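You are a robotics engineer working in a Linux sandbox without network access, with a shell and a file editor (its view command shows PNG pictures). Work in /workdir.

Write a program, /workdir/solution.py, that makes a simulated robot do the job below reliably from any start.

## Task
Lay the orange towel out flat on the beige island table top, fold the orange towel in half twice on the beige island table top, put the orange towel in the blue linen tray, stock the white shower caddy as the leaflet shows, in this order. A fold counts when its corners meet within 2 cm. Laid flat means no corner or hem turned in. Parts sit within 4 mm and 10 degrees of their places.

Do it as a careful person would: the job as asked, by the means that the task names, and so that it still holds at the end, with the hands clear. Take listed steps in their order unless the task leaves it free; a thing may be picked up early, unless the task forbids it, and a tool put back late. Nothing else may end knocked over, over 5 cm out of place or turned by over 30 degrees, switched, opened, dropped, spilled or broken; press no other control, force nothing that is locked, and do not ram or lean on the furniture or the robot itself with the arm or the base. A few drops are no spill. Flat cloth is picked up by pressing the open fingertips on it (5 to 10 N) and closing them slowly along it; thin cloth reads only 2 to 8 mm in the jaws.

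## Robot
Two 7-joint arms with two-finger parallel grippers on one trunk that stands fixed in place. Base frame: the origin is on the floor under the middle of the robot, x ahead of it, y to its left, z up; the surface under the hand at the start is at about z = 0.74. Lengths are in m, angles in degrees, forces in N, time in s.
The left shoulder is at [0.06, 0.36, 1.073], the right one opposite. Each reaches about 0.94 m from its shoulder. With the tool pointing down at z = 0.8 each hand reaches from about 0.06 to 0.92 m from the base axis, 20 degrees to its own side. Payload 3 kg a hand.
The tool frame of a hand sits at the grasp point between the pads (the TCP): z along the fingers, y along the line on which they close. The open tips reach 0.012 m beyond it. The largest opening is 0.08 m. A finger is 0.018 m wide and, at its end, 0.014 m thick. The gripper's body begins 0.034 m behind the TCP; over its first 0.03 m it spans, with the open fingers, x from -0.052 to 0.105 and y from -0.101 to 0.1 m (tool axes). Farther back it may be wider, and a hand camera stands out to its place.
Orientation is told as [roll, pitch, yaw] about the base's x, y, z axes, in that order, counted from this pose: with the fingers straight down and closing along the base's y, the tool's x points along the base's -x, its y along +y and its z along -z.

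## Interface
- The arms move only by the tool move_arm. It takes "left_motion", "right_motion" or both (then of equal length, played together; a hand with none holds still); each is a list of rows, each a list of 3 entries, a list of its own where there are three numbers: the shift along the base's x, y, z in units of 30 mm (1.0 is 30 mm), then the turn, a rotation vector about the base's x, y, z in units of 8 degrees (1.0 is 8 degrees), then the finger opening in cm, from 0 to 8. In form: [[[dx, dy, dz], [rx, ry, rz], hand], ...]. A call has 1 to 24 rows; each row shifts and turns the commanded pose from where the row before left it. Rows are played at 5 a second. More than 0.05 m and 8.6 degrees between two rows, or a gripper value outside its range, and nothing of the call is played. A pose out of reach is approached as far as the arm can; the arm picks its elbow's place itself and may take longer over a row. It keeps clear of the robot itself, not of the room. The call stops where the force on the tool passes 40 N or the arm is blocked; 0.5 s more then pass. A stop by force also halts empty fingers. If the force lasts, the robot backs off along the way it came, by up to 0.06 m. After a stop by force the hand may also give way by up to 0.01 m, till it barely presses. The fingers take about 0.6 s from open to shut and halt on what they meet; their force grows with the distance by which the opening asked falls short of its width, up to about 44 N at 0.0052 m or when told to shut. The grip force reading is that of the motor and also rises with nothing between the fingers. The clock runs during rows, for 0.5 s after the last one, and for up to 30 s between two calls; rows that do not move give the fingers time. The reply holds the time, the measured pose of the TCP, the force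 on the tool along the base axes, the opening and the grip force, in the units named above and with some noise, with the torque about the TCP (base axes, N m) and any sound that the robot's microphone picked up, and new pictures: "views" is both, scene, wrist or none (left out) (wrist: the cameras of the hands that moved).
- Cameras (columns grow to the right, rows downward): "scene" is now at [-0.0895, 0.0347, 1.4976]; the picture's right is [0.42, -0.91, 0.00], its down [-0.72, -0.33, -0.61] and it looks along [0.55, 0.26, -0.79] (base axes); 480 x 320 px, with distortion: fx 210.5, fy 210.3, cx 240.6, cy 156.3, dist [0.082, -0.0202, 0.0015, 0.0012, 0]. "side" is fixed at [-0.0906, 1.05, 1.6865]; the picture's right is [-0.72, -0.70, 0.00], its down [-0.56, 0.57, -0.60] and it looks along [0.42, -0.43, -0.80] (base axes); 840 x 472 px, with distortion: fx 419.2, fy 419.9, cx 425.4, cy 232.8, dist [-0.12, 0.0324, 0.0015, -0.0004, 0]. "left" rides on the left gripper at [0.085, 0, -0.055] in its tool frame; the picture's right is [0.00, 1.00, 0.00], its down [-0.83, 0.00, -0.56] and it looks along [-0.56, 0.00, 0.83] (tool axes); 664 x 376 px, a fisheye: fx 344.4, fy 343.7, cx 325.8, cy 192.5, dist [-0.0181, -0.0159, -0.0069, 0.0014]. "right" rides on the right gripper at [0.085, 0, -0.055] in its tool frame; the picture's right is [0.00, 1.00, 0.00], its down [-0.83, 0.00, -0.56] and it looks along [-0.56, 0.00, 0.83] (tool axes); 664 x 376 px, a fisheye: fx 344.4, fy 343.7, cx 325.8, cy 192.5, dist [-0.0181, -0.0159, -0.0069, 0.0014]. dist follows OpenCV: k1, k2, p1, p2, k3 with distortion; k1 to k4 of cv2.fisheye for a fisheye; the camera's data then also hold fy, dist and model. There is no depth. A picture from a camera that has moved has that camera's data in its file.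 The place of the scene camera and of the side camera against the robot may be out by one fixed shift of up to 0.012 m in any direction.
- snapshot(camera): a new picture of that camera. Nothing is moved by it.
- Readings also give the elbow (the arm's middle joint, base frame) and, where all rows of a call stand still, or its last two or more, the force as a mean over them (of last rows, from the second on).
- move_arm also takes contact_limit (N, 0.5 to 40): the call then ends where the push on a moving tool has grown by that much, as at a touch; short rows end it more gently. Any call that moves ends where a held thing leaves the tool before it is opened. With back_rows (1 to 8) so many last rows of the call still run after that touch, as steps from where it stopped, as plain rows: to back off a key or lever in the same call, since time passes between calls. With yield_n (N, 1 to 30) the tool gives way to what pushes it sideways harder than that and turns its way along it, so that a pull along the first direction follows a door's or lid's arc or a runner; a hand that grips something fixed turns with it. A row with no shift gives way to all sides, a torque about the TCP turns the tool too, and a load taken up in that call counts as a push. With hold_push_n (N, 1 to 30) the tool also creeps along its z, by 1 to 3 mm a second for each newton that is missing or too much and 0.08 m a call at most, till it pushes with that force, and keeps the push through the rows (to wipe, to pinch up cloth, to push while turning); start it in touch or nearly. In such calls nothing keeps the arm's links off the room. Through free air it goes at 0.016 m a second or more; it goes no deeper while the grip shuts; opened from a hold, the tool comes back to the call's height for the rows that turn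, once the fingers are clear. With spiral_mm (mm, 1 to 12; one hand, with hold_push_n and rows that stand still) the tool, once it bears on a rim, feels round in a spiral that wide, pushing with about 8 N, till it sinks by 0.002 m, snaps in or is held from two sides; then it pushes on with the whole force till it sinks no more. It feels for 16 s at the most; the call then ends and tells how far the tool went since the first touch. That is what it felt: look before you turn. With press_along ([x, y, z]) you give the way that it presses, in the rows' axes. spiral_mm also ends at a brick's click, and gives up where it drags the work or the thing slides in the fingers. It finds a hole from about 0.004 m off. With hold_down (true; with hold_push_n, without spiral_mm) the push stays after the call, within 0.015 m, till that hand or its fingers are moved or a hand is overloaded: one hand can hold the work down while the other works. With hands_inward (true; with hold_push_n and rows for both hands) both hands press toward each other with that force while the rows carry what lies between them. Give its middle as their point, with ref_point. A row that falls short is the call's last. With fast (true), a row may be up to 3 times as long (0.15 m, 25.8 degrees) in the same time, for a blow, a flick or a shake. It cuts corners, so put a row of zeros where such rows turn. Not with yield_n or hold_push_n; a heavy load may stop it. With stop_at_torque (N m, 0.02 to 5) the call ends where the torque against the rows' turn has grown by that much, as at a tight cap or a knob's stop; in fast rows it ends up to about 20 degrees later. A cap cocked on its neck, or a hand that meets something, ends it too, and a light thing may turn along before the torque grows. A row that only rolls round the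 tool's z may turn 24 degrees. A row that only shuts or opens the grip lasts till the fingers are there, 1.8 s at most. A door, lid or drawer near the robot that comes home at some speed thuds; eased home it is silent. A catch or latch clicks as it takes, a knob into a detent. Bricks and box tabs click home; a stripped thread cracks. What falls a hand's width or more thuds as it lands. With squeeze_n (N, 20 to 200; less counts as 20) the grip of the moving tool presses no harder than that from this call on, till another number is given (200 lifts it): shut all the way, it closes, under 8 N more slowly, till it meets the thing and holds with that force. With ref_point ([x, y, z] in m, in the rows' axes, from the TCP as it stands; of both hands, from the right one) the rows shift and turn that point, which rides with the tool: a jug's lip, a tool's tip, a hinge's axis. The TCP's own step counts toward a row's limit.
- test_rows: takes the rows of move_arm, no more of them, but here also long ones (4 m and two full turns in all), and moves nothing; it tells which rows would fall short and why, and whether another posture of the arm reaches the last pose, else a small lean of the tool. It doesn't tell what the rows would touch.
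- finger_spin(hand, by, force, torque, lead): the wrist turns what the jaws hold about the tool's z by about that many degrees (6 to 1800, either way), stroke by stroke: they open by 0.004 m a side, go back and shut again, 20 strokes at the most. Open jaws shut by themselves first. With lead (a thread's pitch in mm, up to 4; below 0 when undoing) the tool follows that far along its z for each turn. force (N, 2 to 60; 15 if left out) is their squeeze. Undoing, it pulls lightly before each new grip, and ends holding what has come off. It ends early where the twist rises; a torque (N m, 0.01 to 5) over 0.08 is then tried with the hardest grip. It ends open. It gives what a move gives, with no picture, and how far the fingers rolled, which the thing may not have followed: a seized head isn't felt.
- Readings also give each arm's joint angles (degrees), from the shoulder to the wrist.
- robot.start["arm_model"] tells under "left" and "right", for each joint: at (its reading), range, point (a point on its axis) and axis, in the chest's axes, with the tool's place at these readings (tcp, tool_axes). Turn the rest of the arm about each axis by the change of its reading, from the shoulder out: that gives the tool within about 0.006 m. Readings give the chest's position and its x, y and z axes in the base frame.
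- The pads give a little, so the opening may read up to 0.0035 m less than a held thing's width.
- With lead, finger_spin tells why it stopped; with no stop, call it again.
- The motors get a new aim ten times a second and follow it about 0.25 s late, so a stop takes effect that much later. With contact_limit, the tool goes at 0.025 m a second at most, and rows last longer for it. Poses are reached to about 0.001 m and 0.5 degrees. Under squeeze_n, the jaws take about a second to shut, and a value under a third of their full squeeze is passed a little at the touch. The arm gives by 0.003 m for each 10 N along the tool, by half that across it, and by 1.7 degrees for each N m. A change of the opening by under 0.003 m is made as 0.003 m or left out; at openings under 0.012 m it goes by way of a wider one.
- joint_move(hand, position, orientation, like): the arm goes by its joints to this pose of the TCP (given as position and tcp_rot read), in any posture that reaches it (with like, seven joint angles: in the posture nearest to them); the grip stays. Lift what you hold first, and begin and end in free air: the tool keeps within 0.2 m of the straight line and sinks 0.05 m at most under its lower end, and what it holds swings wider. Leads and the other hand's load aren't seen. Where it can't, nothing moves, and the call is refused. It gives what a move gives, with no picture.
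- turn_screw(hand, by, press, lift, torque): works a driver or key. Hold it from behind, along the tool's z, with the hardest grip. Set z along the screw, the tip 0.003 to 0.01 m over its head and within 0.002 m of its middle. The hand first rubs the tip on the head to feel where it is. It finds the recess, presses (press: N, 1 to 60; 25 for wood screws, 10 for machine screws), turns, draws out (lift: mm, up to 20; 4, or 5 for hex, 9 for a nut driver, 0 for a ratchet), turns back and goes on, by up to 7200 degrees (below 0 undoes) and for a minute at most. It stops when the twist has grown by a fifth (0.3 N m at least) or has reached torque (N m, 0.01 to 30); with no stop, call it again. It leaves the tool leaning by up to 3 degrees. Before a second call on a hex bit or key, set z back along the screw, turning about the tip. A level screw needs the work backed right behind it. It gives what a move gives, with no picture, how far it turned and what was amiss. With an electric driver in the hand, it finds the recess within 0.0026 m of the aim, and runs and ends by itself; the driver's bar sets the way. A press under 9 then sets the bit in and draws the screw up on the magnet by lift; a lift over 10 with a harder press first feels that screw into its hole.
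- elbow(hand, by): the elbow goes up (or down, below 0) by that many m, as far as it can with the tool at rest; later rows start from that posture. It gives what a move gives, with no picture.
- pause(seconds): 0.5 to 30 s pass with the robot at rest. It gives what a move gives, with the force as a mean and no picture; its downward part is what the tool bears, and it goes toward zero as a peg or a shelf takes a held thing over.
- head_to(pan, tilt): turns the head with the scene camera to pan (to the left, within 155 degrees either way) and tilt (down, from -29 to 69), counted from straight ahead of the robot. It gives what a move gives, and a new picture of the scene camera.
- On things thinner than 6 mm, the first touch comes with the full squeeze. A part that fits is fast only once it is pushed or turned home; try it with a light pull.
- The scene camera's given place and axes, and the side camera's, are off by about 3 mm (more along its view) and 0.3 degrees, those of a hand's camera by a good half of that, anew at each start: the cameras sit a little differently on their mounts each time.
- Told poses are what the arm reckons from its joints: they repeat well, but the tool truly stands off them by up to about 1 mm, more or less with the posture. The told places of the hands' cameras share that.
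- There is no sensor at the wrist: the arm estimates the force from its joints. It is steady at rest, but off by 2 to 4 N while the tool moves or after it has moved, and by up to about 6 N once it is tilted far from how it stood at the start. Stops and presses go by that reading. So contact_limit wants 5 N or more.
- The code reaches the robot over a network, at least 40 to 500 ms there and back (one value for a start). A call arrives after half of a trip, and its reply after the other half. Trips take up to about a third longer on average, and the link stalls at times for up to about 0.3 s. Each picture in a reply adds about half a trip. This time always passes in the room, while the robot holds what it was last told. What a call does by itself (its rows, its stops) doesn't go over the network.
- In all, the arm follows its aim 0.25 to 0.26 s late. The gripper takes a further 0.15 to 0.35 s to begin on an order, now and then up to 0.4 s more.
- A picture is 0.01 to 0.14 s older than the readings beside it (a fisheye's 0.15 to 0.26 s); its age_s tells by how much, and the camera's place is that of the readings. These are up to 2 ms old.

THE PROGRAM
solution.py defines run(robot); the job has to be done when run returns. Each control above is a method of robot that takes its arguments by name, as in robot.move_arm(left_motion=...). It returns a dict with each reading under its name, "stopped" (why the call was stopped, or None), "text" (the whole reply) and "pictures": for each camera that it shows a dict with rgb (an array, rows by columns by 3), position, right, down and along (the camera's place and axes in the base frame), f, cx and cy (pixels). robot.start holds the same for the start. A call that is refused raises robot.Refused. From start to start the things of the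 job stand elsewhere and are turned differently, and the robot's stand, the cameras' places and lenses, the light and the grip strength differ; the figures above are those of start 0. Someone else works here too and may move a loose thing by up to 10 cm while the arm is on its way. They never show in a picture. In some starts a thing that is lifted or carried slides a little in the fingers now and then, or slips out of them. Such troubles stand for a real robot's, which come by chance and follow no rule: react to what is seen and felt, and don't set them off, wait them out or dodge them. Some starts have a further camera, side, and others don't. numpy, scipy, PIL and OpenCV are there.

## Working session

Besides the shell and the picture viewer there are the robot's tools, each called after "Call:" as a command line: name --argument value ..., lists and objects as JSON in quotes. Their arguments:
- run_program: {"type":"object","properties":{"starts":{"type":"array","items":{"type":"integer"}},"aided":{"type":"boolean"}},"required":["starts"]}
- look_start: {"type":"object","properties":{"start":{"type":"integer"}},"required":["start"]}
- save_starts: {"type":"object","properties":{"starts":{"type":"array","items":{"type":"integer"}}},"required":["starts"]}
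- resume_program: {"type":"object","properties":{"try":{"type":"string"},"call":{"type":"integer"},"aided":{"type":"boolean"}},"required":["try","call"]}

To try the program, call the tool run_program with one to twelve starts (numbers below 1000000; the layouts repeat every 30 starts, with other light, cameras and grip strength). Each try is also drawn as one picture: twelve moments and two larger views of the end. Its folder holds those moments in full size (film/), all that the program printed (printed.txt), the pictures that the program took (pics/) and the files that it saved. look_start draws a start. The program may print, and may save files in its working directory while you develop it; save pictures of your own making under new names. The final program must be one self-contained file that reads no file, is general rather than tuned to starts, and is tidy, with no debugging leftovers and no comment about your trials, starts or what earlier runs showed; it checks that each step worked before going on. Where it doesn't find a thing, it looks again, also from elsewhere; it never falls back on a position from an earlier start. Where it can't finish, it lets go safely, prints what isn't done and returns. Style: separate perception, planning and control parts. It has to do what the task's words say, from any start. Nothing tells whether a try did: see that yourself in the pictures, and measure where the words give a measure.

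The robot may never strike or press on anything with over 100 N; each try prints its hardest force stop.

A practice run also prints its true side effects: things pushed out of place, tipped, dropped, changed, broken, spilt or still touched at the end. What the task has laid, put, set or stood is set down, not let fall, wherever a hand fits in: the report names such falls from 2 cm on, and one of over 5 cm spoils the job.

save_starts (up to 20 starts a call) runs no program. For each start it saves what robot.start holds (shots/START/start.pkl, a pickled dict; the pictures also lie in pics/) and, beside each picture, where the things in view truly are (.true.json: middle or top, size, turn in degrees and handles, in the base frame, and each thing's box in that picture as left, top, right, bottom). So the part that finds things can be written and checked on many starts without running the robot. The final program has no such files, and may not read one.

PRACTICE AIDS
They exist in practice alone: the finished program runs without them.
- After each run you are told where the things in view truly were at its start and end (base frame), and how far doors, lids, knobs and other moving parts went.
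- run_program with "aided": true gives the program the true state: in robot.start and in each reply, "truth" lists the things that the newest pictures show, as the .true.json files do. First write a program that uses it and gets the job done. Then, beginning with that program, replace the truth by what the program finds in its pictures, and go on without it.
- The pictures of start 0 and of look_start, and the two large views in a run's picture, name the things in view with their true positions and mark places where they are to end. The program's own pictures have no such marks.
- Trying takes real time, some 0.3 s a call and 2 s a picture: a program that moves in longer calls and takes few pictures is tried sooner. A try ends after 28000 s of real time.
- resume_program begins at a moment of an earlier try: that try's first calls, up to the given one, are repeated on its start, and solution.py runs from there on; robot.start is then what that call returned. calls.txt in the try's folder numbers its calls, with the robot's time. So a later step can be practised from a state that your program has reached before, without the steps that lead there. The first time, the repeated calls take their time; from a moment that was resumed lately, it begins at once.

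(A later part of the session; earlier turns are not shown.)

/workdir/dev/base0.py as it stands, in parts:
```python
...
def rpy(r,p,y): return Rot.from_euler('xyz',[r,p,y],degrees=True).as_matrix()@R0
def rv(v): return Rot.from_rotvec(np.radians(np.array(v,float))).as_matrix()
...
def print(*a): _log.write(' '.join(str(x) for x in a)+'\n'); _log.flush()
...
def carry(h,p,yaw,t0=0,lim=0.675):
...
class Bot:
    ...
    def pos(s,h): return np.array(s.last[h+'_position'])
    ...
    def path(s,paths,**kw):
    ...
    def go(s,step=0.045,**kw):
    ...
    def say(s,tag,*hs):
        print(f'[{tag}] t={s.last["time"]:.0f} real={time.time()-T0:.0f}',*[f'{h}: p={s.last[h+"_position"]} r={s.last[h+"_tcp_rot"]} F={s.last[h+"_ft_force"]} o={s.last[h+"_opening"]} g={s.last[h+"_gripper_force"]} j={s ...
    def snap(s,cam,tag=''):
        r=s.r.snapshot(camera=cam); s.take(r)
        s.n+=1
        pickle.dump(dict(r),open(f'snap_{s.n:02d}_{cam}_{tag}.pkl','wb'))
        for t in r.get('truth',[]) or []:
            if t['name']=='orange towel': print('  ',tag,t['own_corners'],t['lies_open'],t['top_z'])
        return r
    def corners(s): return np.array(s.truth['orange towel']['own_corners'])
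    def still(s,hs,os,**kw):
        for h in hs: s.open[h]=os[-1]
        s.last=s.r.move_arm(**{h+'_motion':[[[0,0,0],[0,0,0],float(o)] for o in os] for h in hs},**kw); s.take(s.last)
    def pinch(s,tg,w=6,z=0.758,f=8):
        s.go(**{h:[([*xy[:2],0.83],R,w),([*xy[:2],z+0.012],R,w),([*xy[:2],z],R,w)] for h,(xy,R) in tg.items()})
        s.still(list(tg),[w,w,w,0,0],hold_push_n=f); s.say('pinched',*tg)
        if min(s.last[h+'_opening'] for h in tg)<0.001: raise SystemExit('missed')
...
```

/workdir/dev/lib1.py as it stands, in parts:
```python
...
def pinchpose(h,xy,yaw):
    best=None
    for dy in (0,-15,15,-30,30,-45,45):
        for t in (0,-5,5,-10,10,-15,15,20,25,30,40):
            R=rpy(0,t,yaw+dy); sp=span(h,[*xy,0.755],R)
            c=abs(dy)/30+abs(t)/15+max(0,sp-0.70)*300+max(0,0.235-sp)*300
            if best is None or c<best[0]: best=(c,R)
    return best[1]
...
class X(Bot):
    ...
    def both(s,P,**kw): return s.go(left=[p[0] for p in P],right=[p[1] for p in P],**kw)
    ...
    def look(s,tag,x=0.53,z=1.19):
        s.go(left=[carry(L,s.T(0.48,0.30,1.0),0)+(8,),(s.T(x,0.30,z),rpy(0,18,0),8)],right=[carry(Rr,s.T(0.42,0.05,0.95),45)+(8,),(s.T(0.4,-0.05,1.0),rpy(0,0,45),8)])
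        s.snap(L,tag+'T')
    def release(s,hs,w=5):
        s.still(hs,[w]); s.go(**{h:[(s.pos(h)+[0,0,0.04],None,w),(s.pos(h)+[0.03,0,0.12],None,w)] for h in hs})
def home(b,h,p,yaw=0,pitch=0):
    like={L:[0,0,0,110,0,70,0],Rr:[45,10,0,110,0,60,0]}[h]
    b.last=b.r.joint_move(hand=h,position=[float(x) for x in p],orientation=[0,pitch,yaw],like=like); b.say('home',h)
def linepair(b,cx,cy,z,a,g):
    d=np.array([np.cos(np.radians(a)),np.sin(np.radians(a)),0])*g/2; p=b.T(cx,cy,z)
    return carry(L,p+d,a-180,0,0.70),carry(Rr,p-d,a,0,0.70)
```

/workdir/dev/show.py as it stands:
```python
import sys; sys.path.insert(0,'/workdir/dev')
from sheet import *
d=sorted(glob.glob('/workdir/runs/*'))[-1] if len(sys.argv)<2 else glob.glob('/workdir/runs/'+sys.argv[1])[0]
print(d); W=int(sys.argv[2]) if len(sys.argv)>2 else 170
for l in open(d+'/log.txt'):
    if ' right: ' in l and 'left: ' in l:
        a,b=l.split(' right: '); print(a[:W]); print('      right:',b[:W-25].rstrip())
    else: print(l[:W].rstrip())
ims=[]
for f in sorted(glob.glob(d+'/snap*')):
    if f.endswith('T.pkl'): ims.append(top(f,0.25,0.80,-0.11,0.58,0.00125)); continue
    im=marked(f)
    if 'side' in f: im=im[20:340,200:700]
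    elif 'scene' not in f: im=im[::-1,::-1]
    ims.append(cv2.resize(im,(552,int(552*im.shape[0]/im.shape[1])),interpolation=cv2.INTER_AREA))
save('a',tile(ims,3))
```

```bash
cd /workdir; python dev/show.py '012*' 190 | grep -v "^stopped"
```

```text
/workdir/runs/012_start9
off [0 0]
[home] t=236 real=190 left: p=[0.5006, 0.4002, 1.0497] r=[0.0, 0.2, 0.1] F=[0.4, -1.5, -0.7] o=0.0801 g=0.0 j=[-11.0, -16.6, 5.6, 139.9, 1.8, 56.8, -6.5]
   f1T [[0.595, 0.381, 0.749], [0.298, 0.382, 0.755], [0.297, 0.371, 0.743], [0.595, 0.369, 0.744]] 0.5 0.76
[pinched] t=248 real=230 left: p=[0.4478, 0.3424, 0.7601] r=[0.1, 0.0, -90.0] F=[1.0, -2.0, 9.8] o=0.0095 g=36.7 j=[1.3, 19.9, 0.7, 155.2, -2.7, 4.9, -85.4]
      right: p=[0.4461, 0.1744, 0.7594] r=[-0.3, -0.4, 89.8] F=[0.9, 1.1, 11.0] o=0.0091 g=37.0 j=[41.1, 46.9, 13.8, 99.3, -17.3, 35.4, -25.0]
short left 0.006 [0.4445 0.344  0.9246] [-0.4, -13.0, 3.0, 158.0, 1.2, 35.1, -88.5]
short right 0.005 [0.445  0.1707 0.925 ] [36.8, 29.3, 19.3, 101.7, -11.6, 51.3, -28.8]
[up] t=250 real=245 left: p=[0.4445, 0.344, 0.9246] r=[-0.1, 0.0, -90.1] F=[-0.9, -2.9, -1.5] o=0.0091 g=36.7 j=[-0.4, -13.0, 3.0, 158.0, 1.2, 35.1, -88.5]
      right: p=[0.445, 0.1707, 0.925] r=[0.4, 0.1, 90.0] F=[2.5, 4.9, -1.6] o=0.0088 g=37.4 j=[36.8, 29.3, 19.3, 101.7, -11.6, 51.3, -28.8]
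   up [[0.459, 0.383, 0.791], [0.418, 0.381, 0.79], [0.437, 0.37, 0.775], [0.46, 0.363, 0.776]] 0.11 0.935
[laid] t=257 real=296 left: p=[0.4307, 0.3563, 0.7726] r=[0.1, 0.0, -90.0] F=[-1.4, -3.0, 2.9] o=0.0091 g=36.8 j=[-1.1, 15.9, 0.9, 159.0, -3.0, 5.1, -87.3]
      right: p=[0.4304, 0.1839, 0.7728] r=[-0.2, -0.2, 90.1] F=[1.2, 3.5, 1.6] o=0.0088 g=36.8 j=[41.8, 45.3, 14.8, 100.0, -17.8, 36.8, -23.3]
   laid [[0.562, 0.394, 0.755], [0.525, 0.395, 0.743], [0.553, 0.381, 0.743], [0.562, 0.381, 0.75]] 0.25 0.784
   f2T [[0.574, 0.392, 0.754], [0.536, 0.393, 0.743], [0.564, 0.38, 0.743], [0.574, 0.38, 0.749]] 0.27 0.779
[pinched] t=273 real=366 left: p=[0.4349, 0.3551, 0.764] r=[0.0, 0.1, -90.1] F=[-2.9, -2.7, 8.5] o=0.0095 g=36.6 j=[-3.8, 18.2, 2.2, 157.5, -10.0, 4.4, -81.9]
      right: p=[0.4348, 0.1851, 0.7659] r=[-0.5, 0.2, 89.9] F=[0.9, -1.2, 10.4] o=0.0109 g=36.5 j=[43.7, 46.3, 12.7, 98.6, -16.2, 36.8, -24.3]
short right 0.006 [0.5003 0.182  0.944 ] [37.3, 34.7, 16.8, 89.3, -11.0, 57.8, -32.8]
   up2 [[0.526, 0.397, 0.833], [0.475, 0.391, 0.82], [0.522, 0.384, 0.807], [0.533, 0.38, 0.81]] 0.11 0.963
short left 0.094 [0.4209 0.1626 0.9497] [-2.0, -13.9, 31.9, 152.0, 10.9, 40.7, -9.0]
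short right 0.016 [0.5631 0.0793 0.9501] [18.0, 30.7, 27.0, 97.4, -16.4, 56.0, -106.4]
[over] t=279 real=412 left: p=[0.4209, 0.1626, 0.9497] r=[0.2, 0.3, -29.7] F=[-2.2, 1.3, 1.0] o=0.008 g=34.2 j=[-2.0, -13.9, 31.9, 152.0, 10.9, 40.7, -9.0]
      right: p=[0.5631, 0.0793, 0.9501] r=[0.2, 0.1, 157.4] F=[0.9, -0.9, -0.1] o=0.0091 g=30.8 j=[18.0, 30.7, 27.0, 97.4, -16.4, 56.0, -106.4]
short left 0.265 [0.4205 0.1583 0.9484] [-2.1, -13.5, 32.5, 151.7, 10.8, 40.5, -6.6]
short right 0.205 [0.5654 0.0778 0.9432] [17.3, 31.5, 27.5, 97.4, -17.3, 55.5, -110.6]
[laid] t=280 real=424 left: p=[0.4205, 0.1583, 0.9484] r=[0.2, 0.3, -28.0] F=[-1.0, 0.9, 1.6] o=0.008 g=34.5 j=[-2.1, -13.5, 32.5, 151.7, 10.8, 40.5, -6.6]
      right: p=[0.5654, 0.0778, 0.9432] r=[0.2, 0.1, 161.9] F=[0.9, 0.7, -0.1] o=0.0091 g=30.7 j=[17.3, 31.5, 27.5, 97.4, -17.3, 55.5, -110.6]
   laid2 [[0.394, 0.206, 0.836], [0.382, 0.161, 0.818], [0.4, 0.183, 0.804], [0.416, 0.197, 0.808]] 0.11 0.963
short left 0.076 [0.4231 0.1583 0.9972] [-0.9, -19.5, 30.2, 148.6, 12.5, 49.2, -8.5]
short right 0.043 [0.5802 0.0777 1.0226] [16.5, 28.5, 29.0, 89.8, -14.8, 65.8, -113.2]
   trayT [[0.435, 0.214, 0.743], [0.417, 0.148, 0.743], [0.445, 0.193, 0.743], [0.459, 0.21, 0.746]] 0.21 0.811
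```

View /workdir/tmp/a.png

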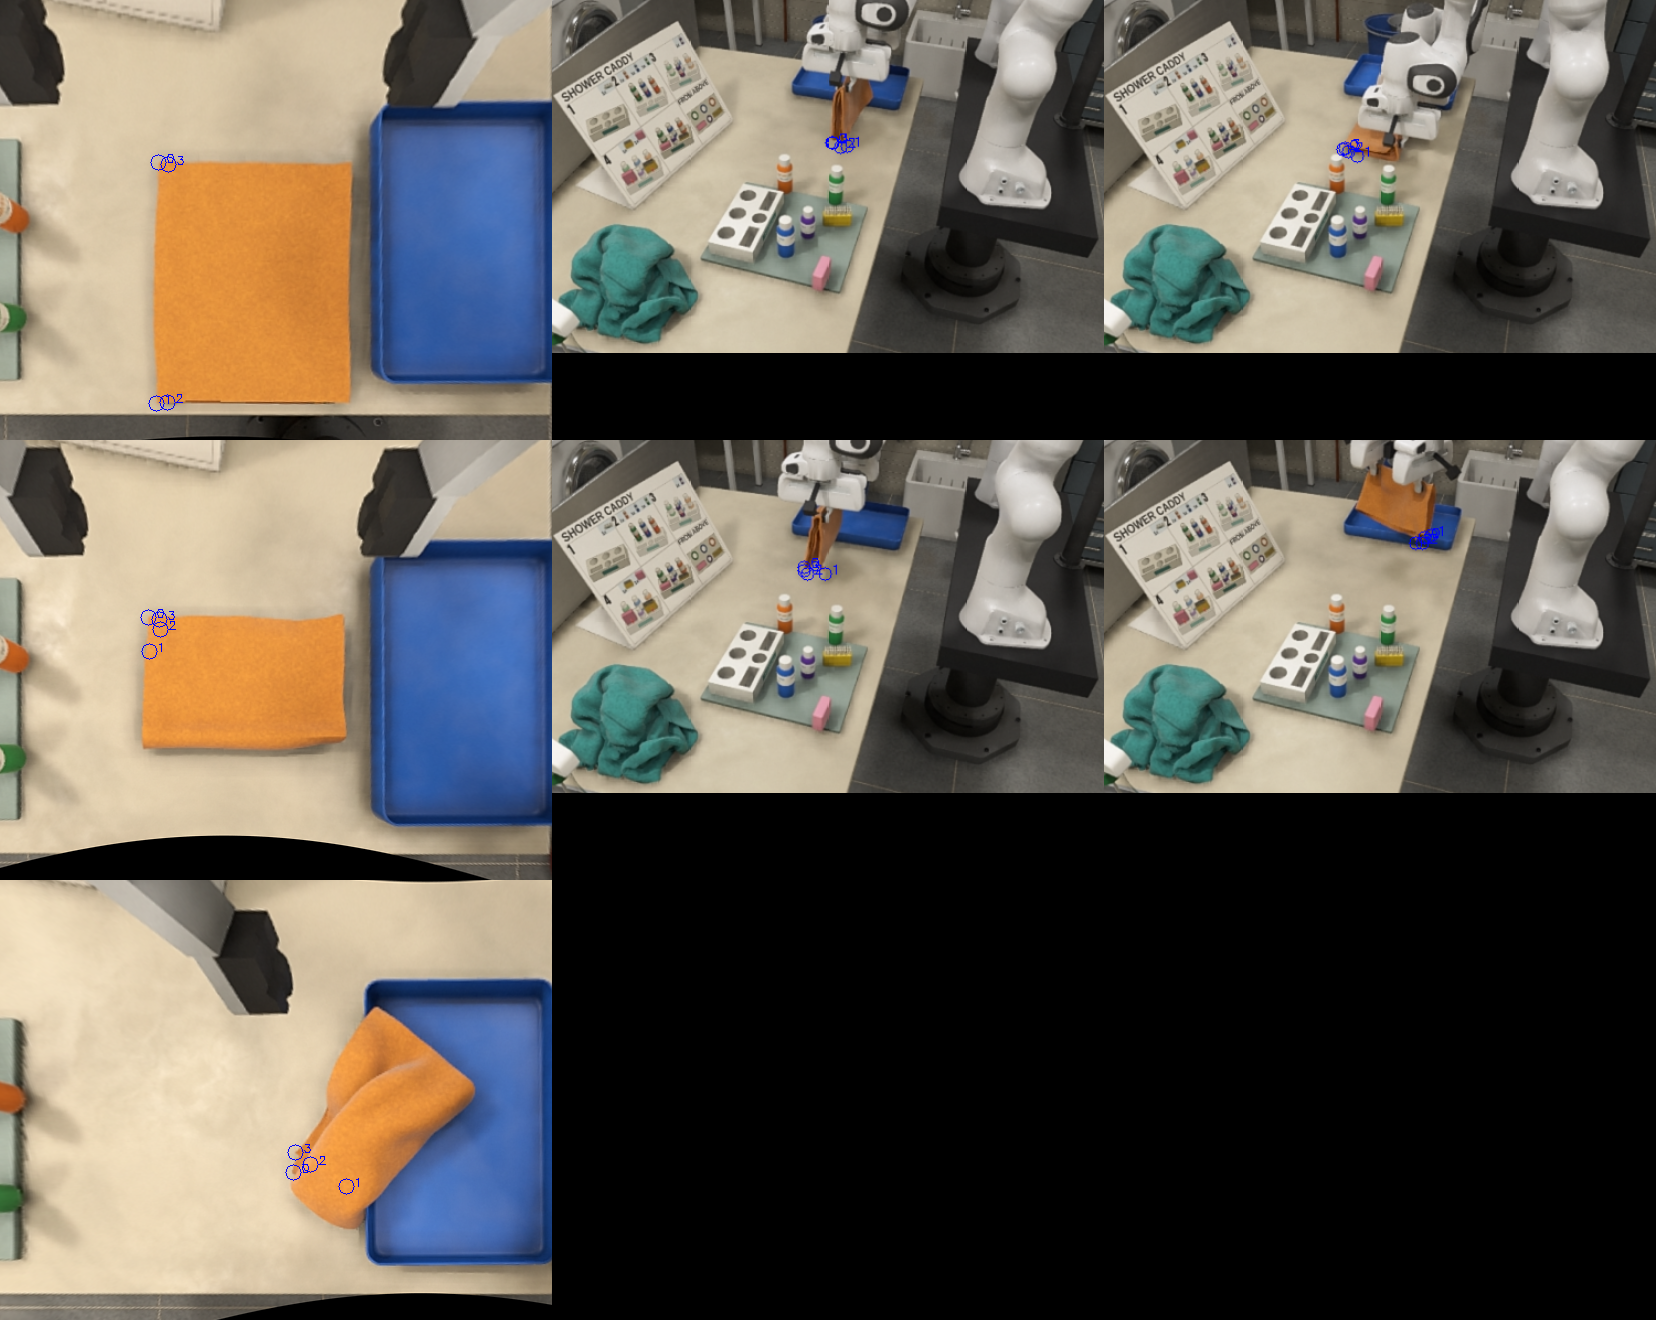

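```bash
cd /workdir; cat > dev/e10.py <<'E'
def run(robot):
    b=X(robot); print('off [0 0]')
    home(b,L,[0.5,0.4,1.05])
    c=np.array([[0.595, 0.381, 0.749], [0.298, 0.382, 0.755], [0.297, 0.371, 0.743], [0.595, 0.369, 0.744]])
    x0,x1=0.297,0.595
    pr=np.array([x0+0.025,0.147+0.025]); pl=np.array([x0+0.025,0.37-0.022])
    b.go(left=carry(L,[0.38,0.37,0.92],-65),right=carry(Rr,[0.35,0.13,0.92],65))
    b.pinch({L:(pl,pinchpose(L,pl,-65)),Rr:(pr,pinchpose(Rr,pr,65))},w=5.5,z=0.763,f=10)
    def pair(x,z,p=0,yw=90): return ([x,pl[1],z],rv([0,p,0])@rpy(0,0,-yw)),([x,pr[1],z],rv([0,p,0])@rpy(0,0,yw))
    b.both([pair(0.35,0.83,15,70),pair(0.40,0.885,15,70),pair(0.46,0.90,15,70)],step=0.025); b.snap('side','mid')
    b.both([pair(0.52,0.875,15,70),pair(0.57,0.82,15,70),pair(0.588,0.785,15,70)],step=0.025); b.say('laid',L,Rr); b.snap('side','laid'); b.snap(L,'laid')
    b.still([L,Rr],[4]); b.snap(L,'open')
    b.go(**{h:[(b.pos(h)+[0.02,0,0.04],None,4),(b.pos(h)+[0.0,0,0.12],None,4)] for h in (L,Rr)})
    b.look('f2',0.48,1.05)
    b.go(left=([0.45,0.45,1.05],rpy(0,0,0)),right=([0.45,0.15,0.95],rpy(0,0,90)))
    p=np.array([0.468,0.262])
    b.pinch({Rr:(p,pinchpose(Rr,p,90))},w=7.5,z=0.772,f=12)
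    b.go(right=[([0.50,0.262,0.86],rpy(0,0,90)),([0.52,0.24,0.96],rpy(0,0,90))],step=0.03); b.snap('side','up2')
    b.go(right=[([0.49,0.075,0.96],rpy(0,0,180))],step=0.03); b.still([Rr],[0]*2); b.snap('side','over')
    R=rpy(0,0,180)
    b.go(right=[([0.49,0.075,0.925],R),([0.49,0.03,0.86],R),([0.49,-0.025,0.80],R),([0.49,-0.045,0.782],R)],step=0.025)
    b.say('laid',Rr); b.snap('side','laid2'); b.release([Rr],5)
    b.go(right=[([0.47,0.0,1.0],rpy(0,0,90)),([0.47,0.03,1.05],rpy(0,20,0),8)]); b.snap(Rr,'trayT')
E
cat dev/base0.py dev/lib1.py dev/e10.py > solution.py
```

```text
(no output)
```

Call:
resume_program --try "runs/011_start9" --call 93 --aided true

```text
start 9: the program ran to its end; ended at 292 s after 28 calls; force stops 0; side effects: none; picture: runs/013_start9/film.png
truly, at the start (base frame, m): orange towel middle [0.525, 0.354, 0.763], its own corners [[0.516, 0.32, 0.742], [0.643, 0.255, 0.752], [0.636, 0.3, 0.773], [0.398, 0.368, 0.743]], 24% lying open; beige island table top top [0.674, 0.485, 0.74], turned -90.0 degrees; blue linen tray top [0.49, 0.015, 0.744], turned -90.0 degrees; green shampoo bottle middle [0.402, 0.56, 0.797], turned -127.0 degrees; blue shower gel bottle middle [0.458, 0.748, 0.797], turned -146.0 degrees; orange lotion bottle middle [0.524, 0.557, 0.797], turned 98.0 degrees; purple deodorant bottle middle [0.43, 0.685, 0.787], turned 18.0 degrees; pink soap bar middle [0.367, 0.8, 0.773], turned -93.0 degrees; yellow nail brush middle [0.379, 0.633, 0.773], turned -162.0 degrees; blue linen tray middle [0.49, 0.015, 0.757], turned -90.0 degrees; shower stock board middle [0.475, 0.685, 0.745], turned -90.0 degrees; white shower caddy middle [0.561, 0.7, 0.767], turned -90.0 degrees
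truly, at the end (base frame, m): orange towel middle [0.505, 0.017, 0.764], its own corners [[0.447, 0.061, 0.747], [0.45, 0.127, 0.796], [0.476, 0.106, 0.77], [0.452, 0.041, 0.747]], 23% lying open; beige island table top top [0.674, 0.485, 0.74], turned -90.0 degrees; blue linen tray top [0.491, 0.008, 0.744], turned -90.0 degrees; green shampoo bottle middle [0.402, 0.56, 0.797], turned -127.0 degrees; blue shower gel bottle middle [0.458, 0.748, 0.797], turned -146.0 degrees; orange lotion bottle middle [0.524, 0.557, 0.797], turned 98.0 degrees; purple deodorant bottle middle [0.43, 0.685, 0.787], turned 18.0 degrees; pink soap bar middle [0.367, 0.8, 0.773], turned -93.0 degrees; yellow nail brush middle [0.379, 0.633, 0.773], turned -162.0 degrees; blue linen tray middle [0.491, 0.008, 0.757], turned -90.0 degrees; shower stock board middle [0.475, 0.685, 0.745], turned -90.0 degrees; white shower caddy middle [0.561, 0.7, 0.767], turned -90.0 degrees
```

```bash
cd /workdir; python dev/show.py '013*' 190 | grep -v "^stopped"
```

```text
/workdir/runs/013_start9
off [0 0]
[home] t=236 real=12 left: p=[0.5, 0.4, 1.0496] r=[-0.1, 0.0, 0.0] F=[0.3, -0.8, -0.4] o=0.0801 g=0.0 j=[-10.2, -16.8, 4.8, 140.2, 1.8, 56.5, -6.6]
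[pinched] t=245 real=33 left: p=[0.3217, 0.3492, 0.7604] r=[-0.1, 19.6, -64.9] F=[-1.9, -4.4, 12.1] o=0.007 g=26.8 j=[-11.5, 12.6, 11.2, 164.7, -61.4, 23.1, -4.4]
      right: p=[0.3225, 0.1742, 0.7582] r=[-0.1, -0.9, 65.0] F=[1.4, 2.5, 12.0] o=0.0063 g=24.1 j=[49.3, 39.3, 13.5, 115.0, -19.1, 26.9, 11.8]
short right 0.006 [0.4595 0.1701 0.8946] [29.5, 40.0, 25.7, 89.9, -5.5, 63.2, -15.9]
   mid [[0.571, 0.385, 0.749], [0.439, 0.362, 0.895], [0.442, 0.36, 0.874], [0.572, 0.374, 0.744]] 0.24 0.904
[laid] t=251 real=54 left: p=[0.5879, 0.3471, 0.7858] r=[-13.7, 5.1, -70.6] F=[-0.9, -1.2, -0.2] o=0.0059 g=23.0 j=[-17.0, 32.7, 18.1, 118.9, -14.0, 45.4, -59.2]
      right: p=[0.5878, 0.1717, 0.7854] r=[14.2, 5.2, 70.3] F=[2.0, 1.3, -0.6] o=0.0046 g=36.9 j=[33.0, 70.4, 19.9, 49.3, -9.0, 73.3, -24.3]
   laid [[0.571, 0.385, 0.749], [0.568, 0.361, 0.782], [0.57, 0.359, 0.762], [0.572, 0.374, 0.743]] 0.24 0.795
   laid [[0.571, 0.385, 0.749], [0.568, 0.361, 0.782], [0.57, 0.359, 0.762], [0.572, 0.374, 0.743]] 0.24 0.795
   open [[0.57, 0.385, 0.749], [0.608, 0.357, 0.808], [0.578, 0.358, 0.784], [0.571, 0.375, 0.743]] 0.26 0.808
   f2T [[0.571, 0.384, 0.748], [0.667, 0.337, 0.743], [0.641, 0.306, 0.75], [0.572, 0.373, 0.743]] 0.3 0.804
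[pinched] t=269 real=101 right: p=[0.4697, 0.2641, 0.7631] r=[-0.3, -0.5, 89.7] F=[2.6, 0.0, 11.8] o=0.0088 g=35.7 j=[44.2, 61.5, 17.8, 71.2, -20.5, 49.8, -23.4]
short right 0.009 [0.5178 0.2376 0.9512] [39.0, 47.1, 20.9, 67.9, -16.2, 68.5, -30.5]
   up2 [[0.484, 0.273, 0.788], [0.555, 0.261, 0.75], [0.575, 0.27, 0.807], [0.48, 0.268, 0.794]] 0.12 0.962
   over [[0.452, 0.048, 0.793], [0.468, 0.133, 0.757], [0.477, 0.143, 0.815], [0.454, 0.039, 0.801]] 0.13 0.97
[laid] t=281 real=159 right: p=[0.4902, -0.045, 0.7835] r=[-0.2, 0.2, 179.9] F=[0.5, 0.2, 2.5] o=0.0073 g=30.4 j=[5.0, 32.3, 27.8, 127.8, -33.6, 26.6, -120.2]
   laid2 [[0.449, 0.042, 0.747], [0.451, 0.138, 0.776], [0.476, 0.1, 0.777], [0.454, 0.022, 0.747]] 0.23 0.796
   trayT [[0.447, 0.061, 0.747], [0.45, 0.127, 0.796], [0.476, 0.106, 0.77], [0.452, 0.041, 0.747]] 0.23 0.8
```

View /workdir/tmp/a.png

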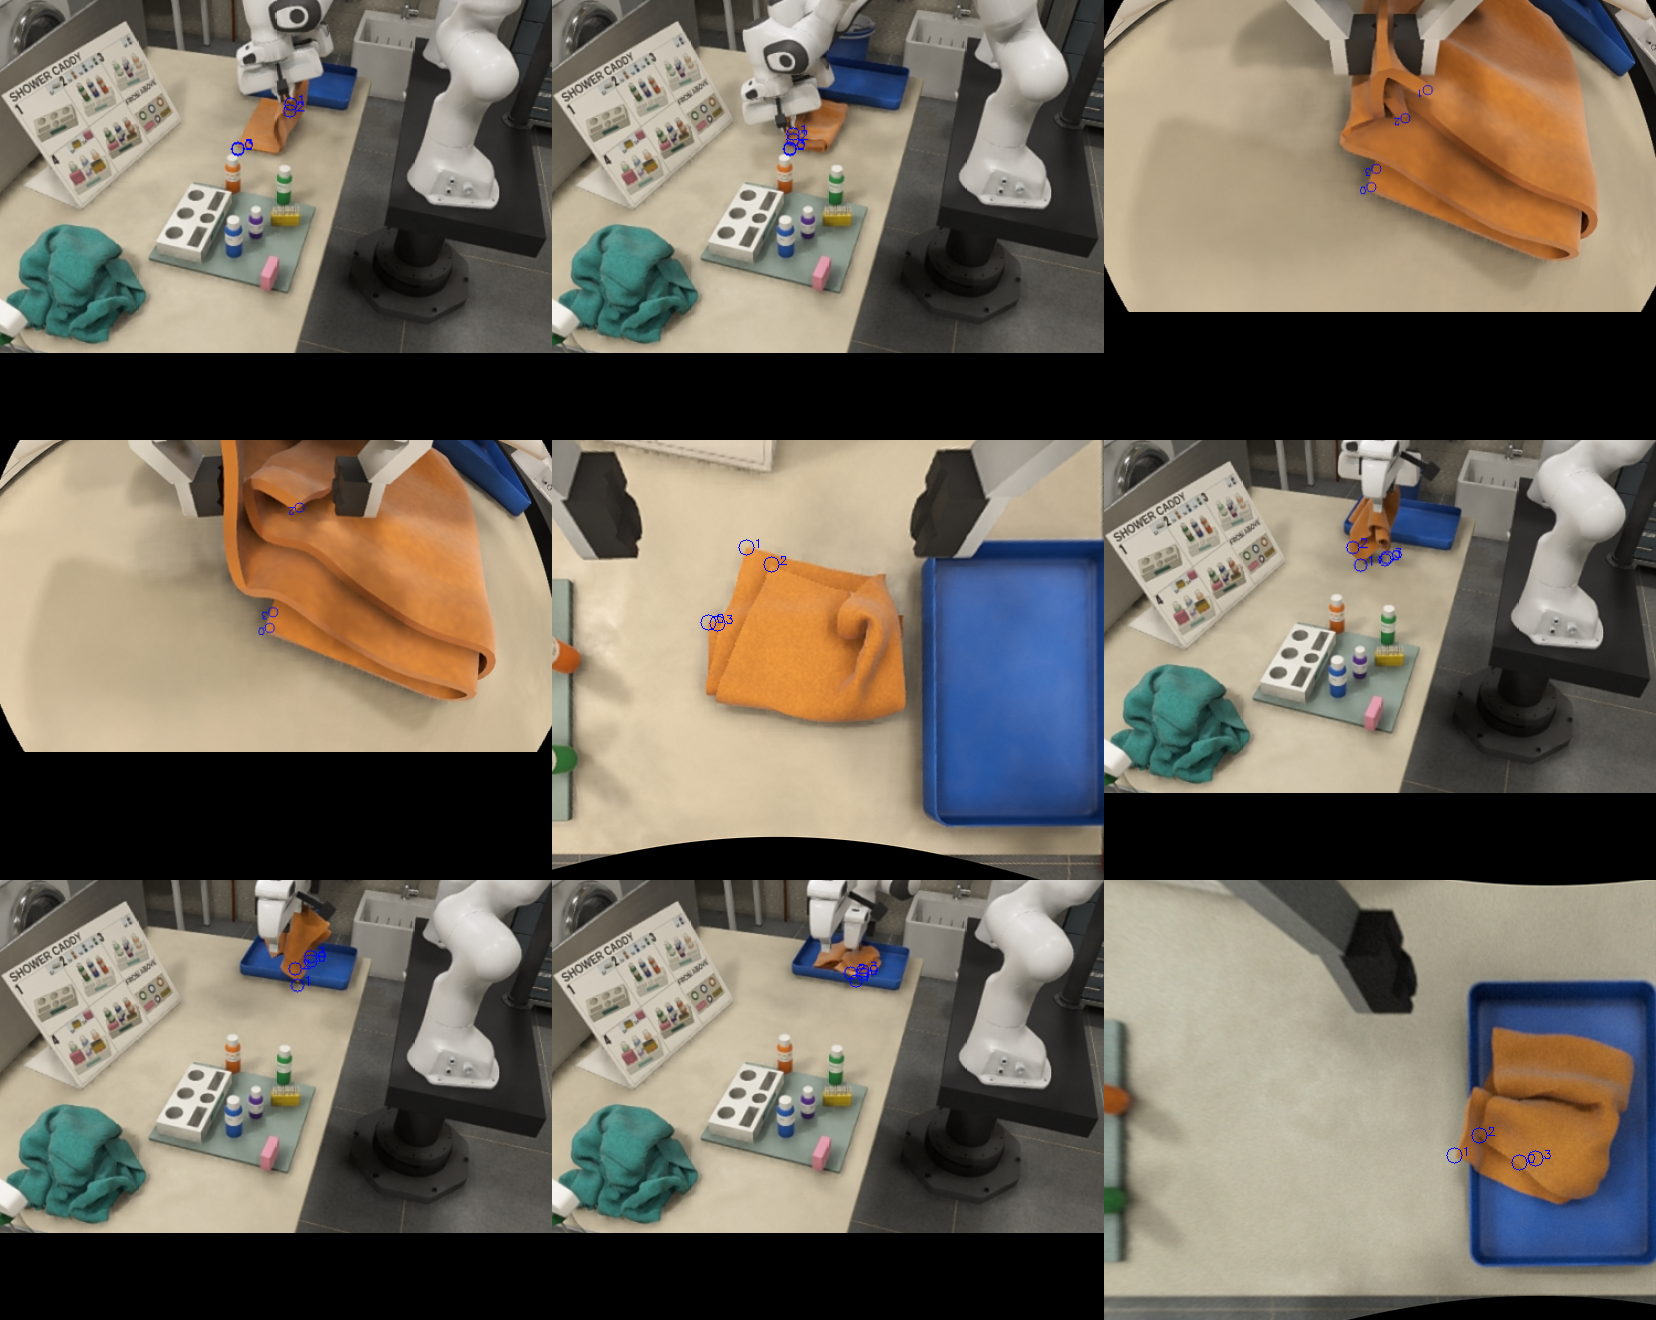

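```bash
cd /workdir; cat > dev/e11.py <<'E'
def run(robot):
    b=X(robot); print('off [0 0]')
    R=rpy(0,0,0)
    b.go(left=[([0.62,0.30,0.9],R,8),([0.64,0.295,0.77],R,8),([0.64,0.295,0.759],R,8)])
    b.still([L],[8]*2,hold_push_n=4)
    p=b.pos(L); b.path({L:[(p+[0.006*i,0,0],R) for i in range(1,5)]},hold_push_n=4)
    b.go(left=(b.pos(L)+[0,0,0.08],R)); b.look('slid')
    c=b.corners(); i0=np.argsort(c[:,0])[:2]; i1=np.argsort(c[:,0])[2:]
    pr=c[i0,:2].mean(0)+[0.025,-0.006]; pl=c[i1,:2].mean(0)+[-0.025,-0.006]
    RL=rpy(0,-10,0); RR=rpy(0,0,0)
    b.go(left=([0.70,0.30,0.92],RL)); b.go(right=([0.33,0.2,0.9],RR))
    b.pinch({L:(pl,RL),Rr:(pr,RR)},w=5.5)
    def pair(y,z): return ([pl[0],y,z],RL),([pr[0],y,z],RR)
    b.both([pair(0.29,0.85),pair(0.29,0.92),pair(0.19,0.92)],step=0.03); b.say('up',L,Rr); b.snap('side','up')
    b.both([pair(0.19,0.905),pair(0.245,0.835),pair(0.30,0.778),pair(0.325,0.765)],step=0.025)
    b.say('laid',L,Rr); b.snap('side','laid'); b.release([L,Rr],4)
    b.go(right=([0.35,0.0,0.95],rpy(0,0,45)))
    home(b,L,[0.53,0.3,1.15],0,18); b.still([L],[8]); b.snap(L,'f1T')
    c=b.corners(); p=np.array([c[:,0].mean()-0.005,c[:,1].mean()+0.075])
    R=rpy(0,0,-90)
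    b.pinch({L:(p,R)},w=6,z=0.763,f=10)
    def at(x,z,t=0,y=0.26): return ([x,y,z],rv([0,-t,0])@R)
    b.go(left=[at(p[0],0.85),at(p[0],1.02)],step=0.03); b.snap('side','up2'); b.snap('scene','up2')
    b.go(left=[at(0.70,1.02,80)],step=0.03); b.still([L],[0]*3); b.snap('side','pitched')
    b.go(left=[at(0.70,1.0,80),at(0.63,0.91,80),at(0.575,0.85,80)],step=0.025); b.say('half',L); b.snap('side','half')
    b.go(left=[at(0.54,0.81,50),at(0.51,0.785,25)],step=0.025); b.say('laid',L); b.snap('side','laid2')
    b.still([L],[4]); b.go(left=[(b.pos(L)+[-0.03,0,0.05],None),([0.53,0.3,1.0],rpy(0,0,-40),8),([0.56,0.28,1.08],rpy(0,20,0),8)]); b.snap(L,'f2T')
E
cat dev/base0.py dev/lib1.py dev/e11.py > solution.py
```

```text
(no output)
```

Call:
resume_program --try "runs/010_start9" --call 72 --aided true

```text
start 9: the program ran to its end; ended at 261 s after 35 calls; force stops 0; side effects: none; picture: runs/014_start9/film.png
truly, at the start (base frame, m): orange towel middle [0.525, 0.354, 0.763], its own corners [[0.516, 0.32, 0.742], [0.643, 0.255, 0.752], [0.636, 0.3, 0.773], [0.398, 0.368, 0.743]], 24% lying open; beige island table top top [0.674, 0.485, 0.74], turned -90.0 degrees; blue linen tray top [0.49, 0.015, 0.744], turned -90.0 degrees; green shampoo bottle middle [0.402, 0.56, 0.797], turned -127.0 degrees; blue shower gel bottle middle [0.458, 0.748, 0.797], turned -146.0 degrees; orange lotion bottle middle [0.524, 0.557, 0.797], turned 98.0 degrees; purple deodorant bottle middle [0.43, 0.685, 0.787], turned 18.0 degrees; pink soap bar middle [0.367, 0.8, 0.773], turned -93.0 degrees; yellow nail brush middle [0.379, 0.633, 0.773], turned -162.0 degrees; blue linen tray middle [0.49, 0.015, 0.757], turned -90.0 degrees; shower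 stock board middle [0.475, 0.685, 0.745], turned -90.0 degrees; white shower caddy middle [0.561, 0.7, 0.767], turned -90.0 degrees
truly, at the end (base frame, m): orange towel middle [0.596, 0.269, 0.757], its own corners [[0.69, 0.215, 0.743], [0.649, 0.197, 0.743], [0.705, 0.191, 0.743], [0.699, 0.21, 0.746]], 25% lying open; beige island table top top [0.674, 0.485, 0.74], turned -90.0 degrees; blue linen tray top [0.49, 0.015, 0.744], turned -90.0 degrees; green shampoo bottle middle [0.402, 0.56, 0.797], turned -127.0 degrees; blue shower gel bottle middle [0.458, 0.748, 0.797], turned -146.0 degrees; orange lotion bottle middle [0.524, 0.557, 0.797], turned 98.0 degrees; purple deodorant bottle middle [0.43, 0.685, 0.787], turned 18.0 degrees; pink soap bar middle [0.367, 0.8, 0.773], turned -93.0 degrees; yellow nail brush middle [0.379, 0.633, 0.773], turned -162.0 degrees; blue linen tray middle [0.49, 0.015, 0.757], turned -90.0 degrees; shower stock board middle [0.475, 0.685, 0.745], turned -90.0 degrees; caddy leaflet middle [0.894, 0.496, 0.873], turned -101.0 degrees; white shower caddy middle [0.561, 0.7, 0.767], turned -90.0 degrees
```

```bash
cd /workdir; python dev/show.py '014*' 190 | grep -v "^stopped"
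```

```text
/workdir/runs/014_start9
off [0 0]
   slidT [[0.293, 0.444, 0.743], [0.289, 0.155, 0.751], [0.759, 0.146, 0.743], [0.766, 0.443, 0.743]] 0.99 0.751
[pinched] t=211 real=81 left: p=[0.74, 0.2891, 0.7574] r=[-0.1, -10.3, 0.1] F=[-0.9, -0.4, 8.1] o=0.0049 g=23.7 j=[12.5, 47.4, -6.4, 100.9, 8.8, 21.9, 0.8]
      right: p=[0.3161, 0.2958, 0.7559] r=[0.3, -0.3, -0.1] F=[3.0, 0.9, 7.8] o=0.0077 g=4.4 j=[56.0, 54.2, 15.1, 85.9, -18.6, 42.1, 79.1]
short right 0.005 [0.3155 0.1897 0.9149] [45.9, 22.5, 20.1, 114.1, -10.4, 45.5, 72.0]
[up] t=214 real=106 left: p=[0.7361, 0.191, 0.9162] r=[0.2, -9.9, -0.4] F=[-1.6, -0.8, -0.1] o=0.0049 g=23.0 j=[22.1, 31.6, -8.5, 100.5, 2.8, 38.7, 12.7]
      right: p=[0.3155, 0.1897, 0.9149] r=[-0.2, 0.3, -0.1] F=[0.4, -0.1, -1.1] o=0.0038 g=36.5 j=[45.9, 22.5, 20.1, 114.1, -10.4, 45.5, 72.0]
   up [[0.29, 0.195, 0.772], [0.293, 0.168, 0.776], [0.764, 0.174, 0.772], [0.755, 0.181, 0.771]] 0.13 0.92
[laid] t=219 real=135 left: p=[0.7368, 0.3234, 0.7649] r=[-0.3, -10.0, 0.2] F=[-1.0, -0.3, 0.2] o=0.0046 g=23.5 j=[7.8, 45.5, -4.6, 102.8, 7.0, 21.9, -1.2]
      right: p=[0.3164, 0.3238, 0.7662] r=[-0.2, -0.1, -0.1] F=[1.9, -0.8, 1.9] o=0.0038 g=36.8 j=[58.7, 57.5, 14.2, 77.1, -16.6, 47.5, 78.0]
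   laid [[0.289, 0.207, 0.743], [0.29, 0.195, 0.753], [0.766, 0.195, 0.748], [0.764, 0.205, 0.743]] 0.49 0.77
[home] t=228 real=167 left: p=[0.5297, 0.2995, 1.1498] r=[0.0, 17.8, -0.1] F=[-0.8, 0.3, 1.0] o=0.0395 g=0.1 j=[11.6, -4.0, -4.9, 109.1, 1.6, 92.6, 6.4]
   f1T [[0.292, 0.202, 0.743], [0.293, 0.19, 0.753], [0.76, 0.179, 0.748], [0.758, 0.19, 0.743]] 0.49 0.785
[pinched] t=239 real=198 left: p=[0.522, 0.2657, 0.7589] r=[0.5, 0.0, -90.1] F=[1.0, 1.1, 9.3] o=0.0109 g=33.0 j=[12.4, 26.2, -0.7, 140.6, 0.7, 12.7, -79.0]
   up2 [[0.501, 0.223, 0.771], [0.49, 0.207, 0.789], [0.522, 0.183, 0.777], [0.507, 0.203, 0.774]] 0.07 1.024
   up2 [[0.504, 0.223, 0.771], [0.494, 0.206, 0.789], [0.538, 0.185, 0.776], [0.517, 0.202, 0.773]] 0.07 1.024
   pitched [[0.708, 0.215, 0.787], [0.689, 0.2, 0.802], [0.741, 0.177, 0.815], [0.715, 0.207, 0.791]] 0.08 1.03
[half] t=252 real=267 left: p=[0.5747, 0.26, 0.8501] r=[80.3, -0.1, -89.7] F=[-0.1, -2.3, 0.4] o=0.0084 g=34.7 j=[31.1, 22.4, -13.0, 148.3, -160.6, 69.4, 91.5]
   half [[0.691, 0.207, 0.743], [0.649, 0.198, 0.743], [0.701, 0.181, 0.743], [0.699, 0.2, 0.747]] 0.19 0.862
[laid] t=255 real=286 left: p=[0.5098, 0.2592, 0.7861] r=[25.1, 0.0, -90.2] F=[-0.5, 0.5, 1.8] o=0.0077 g=32.2 j=[20.1, 25.7, -10.8, 130.1, -151.9, 0.0, 73.1]
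   laid2 [[0.69, 0.215, 0.743], [0.649, 0.197, 0.743], [0.705, 0.191, 0.743], [0.699, 0.21, 0.746]] 0.24 0.791
short left 0.174 [0.5039 0.2803 0.9158] [48.2, 20.1, -41.5, 120.3, -164.8, -32.7, 112.8]
   f2T [[0.69, 0.215, 0.743], [0.649, 0.197, 0.743], [0.705, 0.191, 0.743], [0.699, 0.21, 0.746]] 0.25 0.786
```

View /workdir/tmp/a.png

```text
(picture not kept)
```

```bash
cd /workdir; cat > dev/e12.py <<'E'
def run(robot):
    b=X(robot); print('off [0 0]')
    home(b,L,[0.5,0.4,1.05])
    mx=0.446
    pr=np.array([mx,0.147+0.025]); pl=np.array([mx,0.37-0.025])
    b.go(left=carry(L,[0.45,0.37,0.92],-90),right=carry(Rr,[0.42,0.13,0.92],90))
    b.pinch({L:(pl,pinchpose(L,pl,-90)),Rr:(pr,pinchpose(Rr,pr,90))},w=6.5,z=0.763,f=10)
    pair=lambda *a: linepair(b,*a)
    g=np.linalg.norm(pl-pr); m=(pl+pr)/2
    b.both([pair(*m,0.85,90,g),pair(*m,0.93,90,g),pair(0.58,0.27,0.93,90,g)],step=0.03); b.still([L,Rr],[0]*2)
    b.both([pair(0.58,0.27,0.915,90,g),pair(0.52,0.27,0.84,90,g),pair(0.46,0.27,0.785,90,g),pair(0.43,0.27,0.772,90,g)],step=0.025)
    b.release([L,Rr],4)
    R=rpy(0,0,0)
    b.go(right=([0.42,0.05,0.95],rpy(0,0,45)),left=([0.55,0.36,0.9],R,3)); b.snap(L,'before')
    c=b.corners(); x=c[:,0].max()+0.009; y=c[:,1].mean()-0.03
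    b.go(left=[([x+0.015,y,0.82],R),([x+0.015,y,0.765],R),([x+0.015,y,0.7535],R)]); b.say('down',L)
    for d in (0.012,0.024,0.036,0.048):
        b.go(left=([x-d,y,0.7535],R),step=0.004); b.say('push',L); b.snap(L,'p%d'%(d*1000))
    b.go(left=[([x-0.03,y,0.756],R),([x-0.02,y,0.85],R),([0.5,0.42,0.85],rpy(0,0,-90),8),([0.52,0.36,0.83],rpy(0,0,-90),8)]); b.snap(L,'side')
    b.look('f2',0.48,1.05)
E
cat dev/base0.py dev/lib1.py dev/e12.py > solution.py
```

```text
(no output)
```

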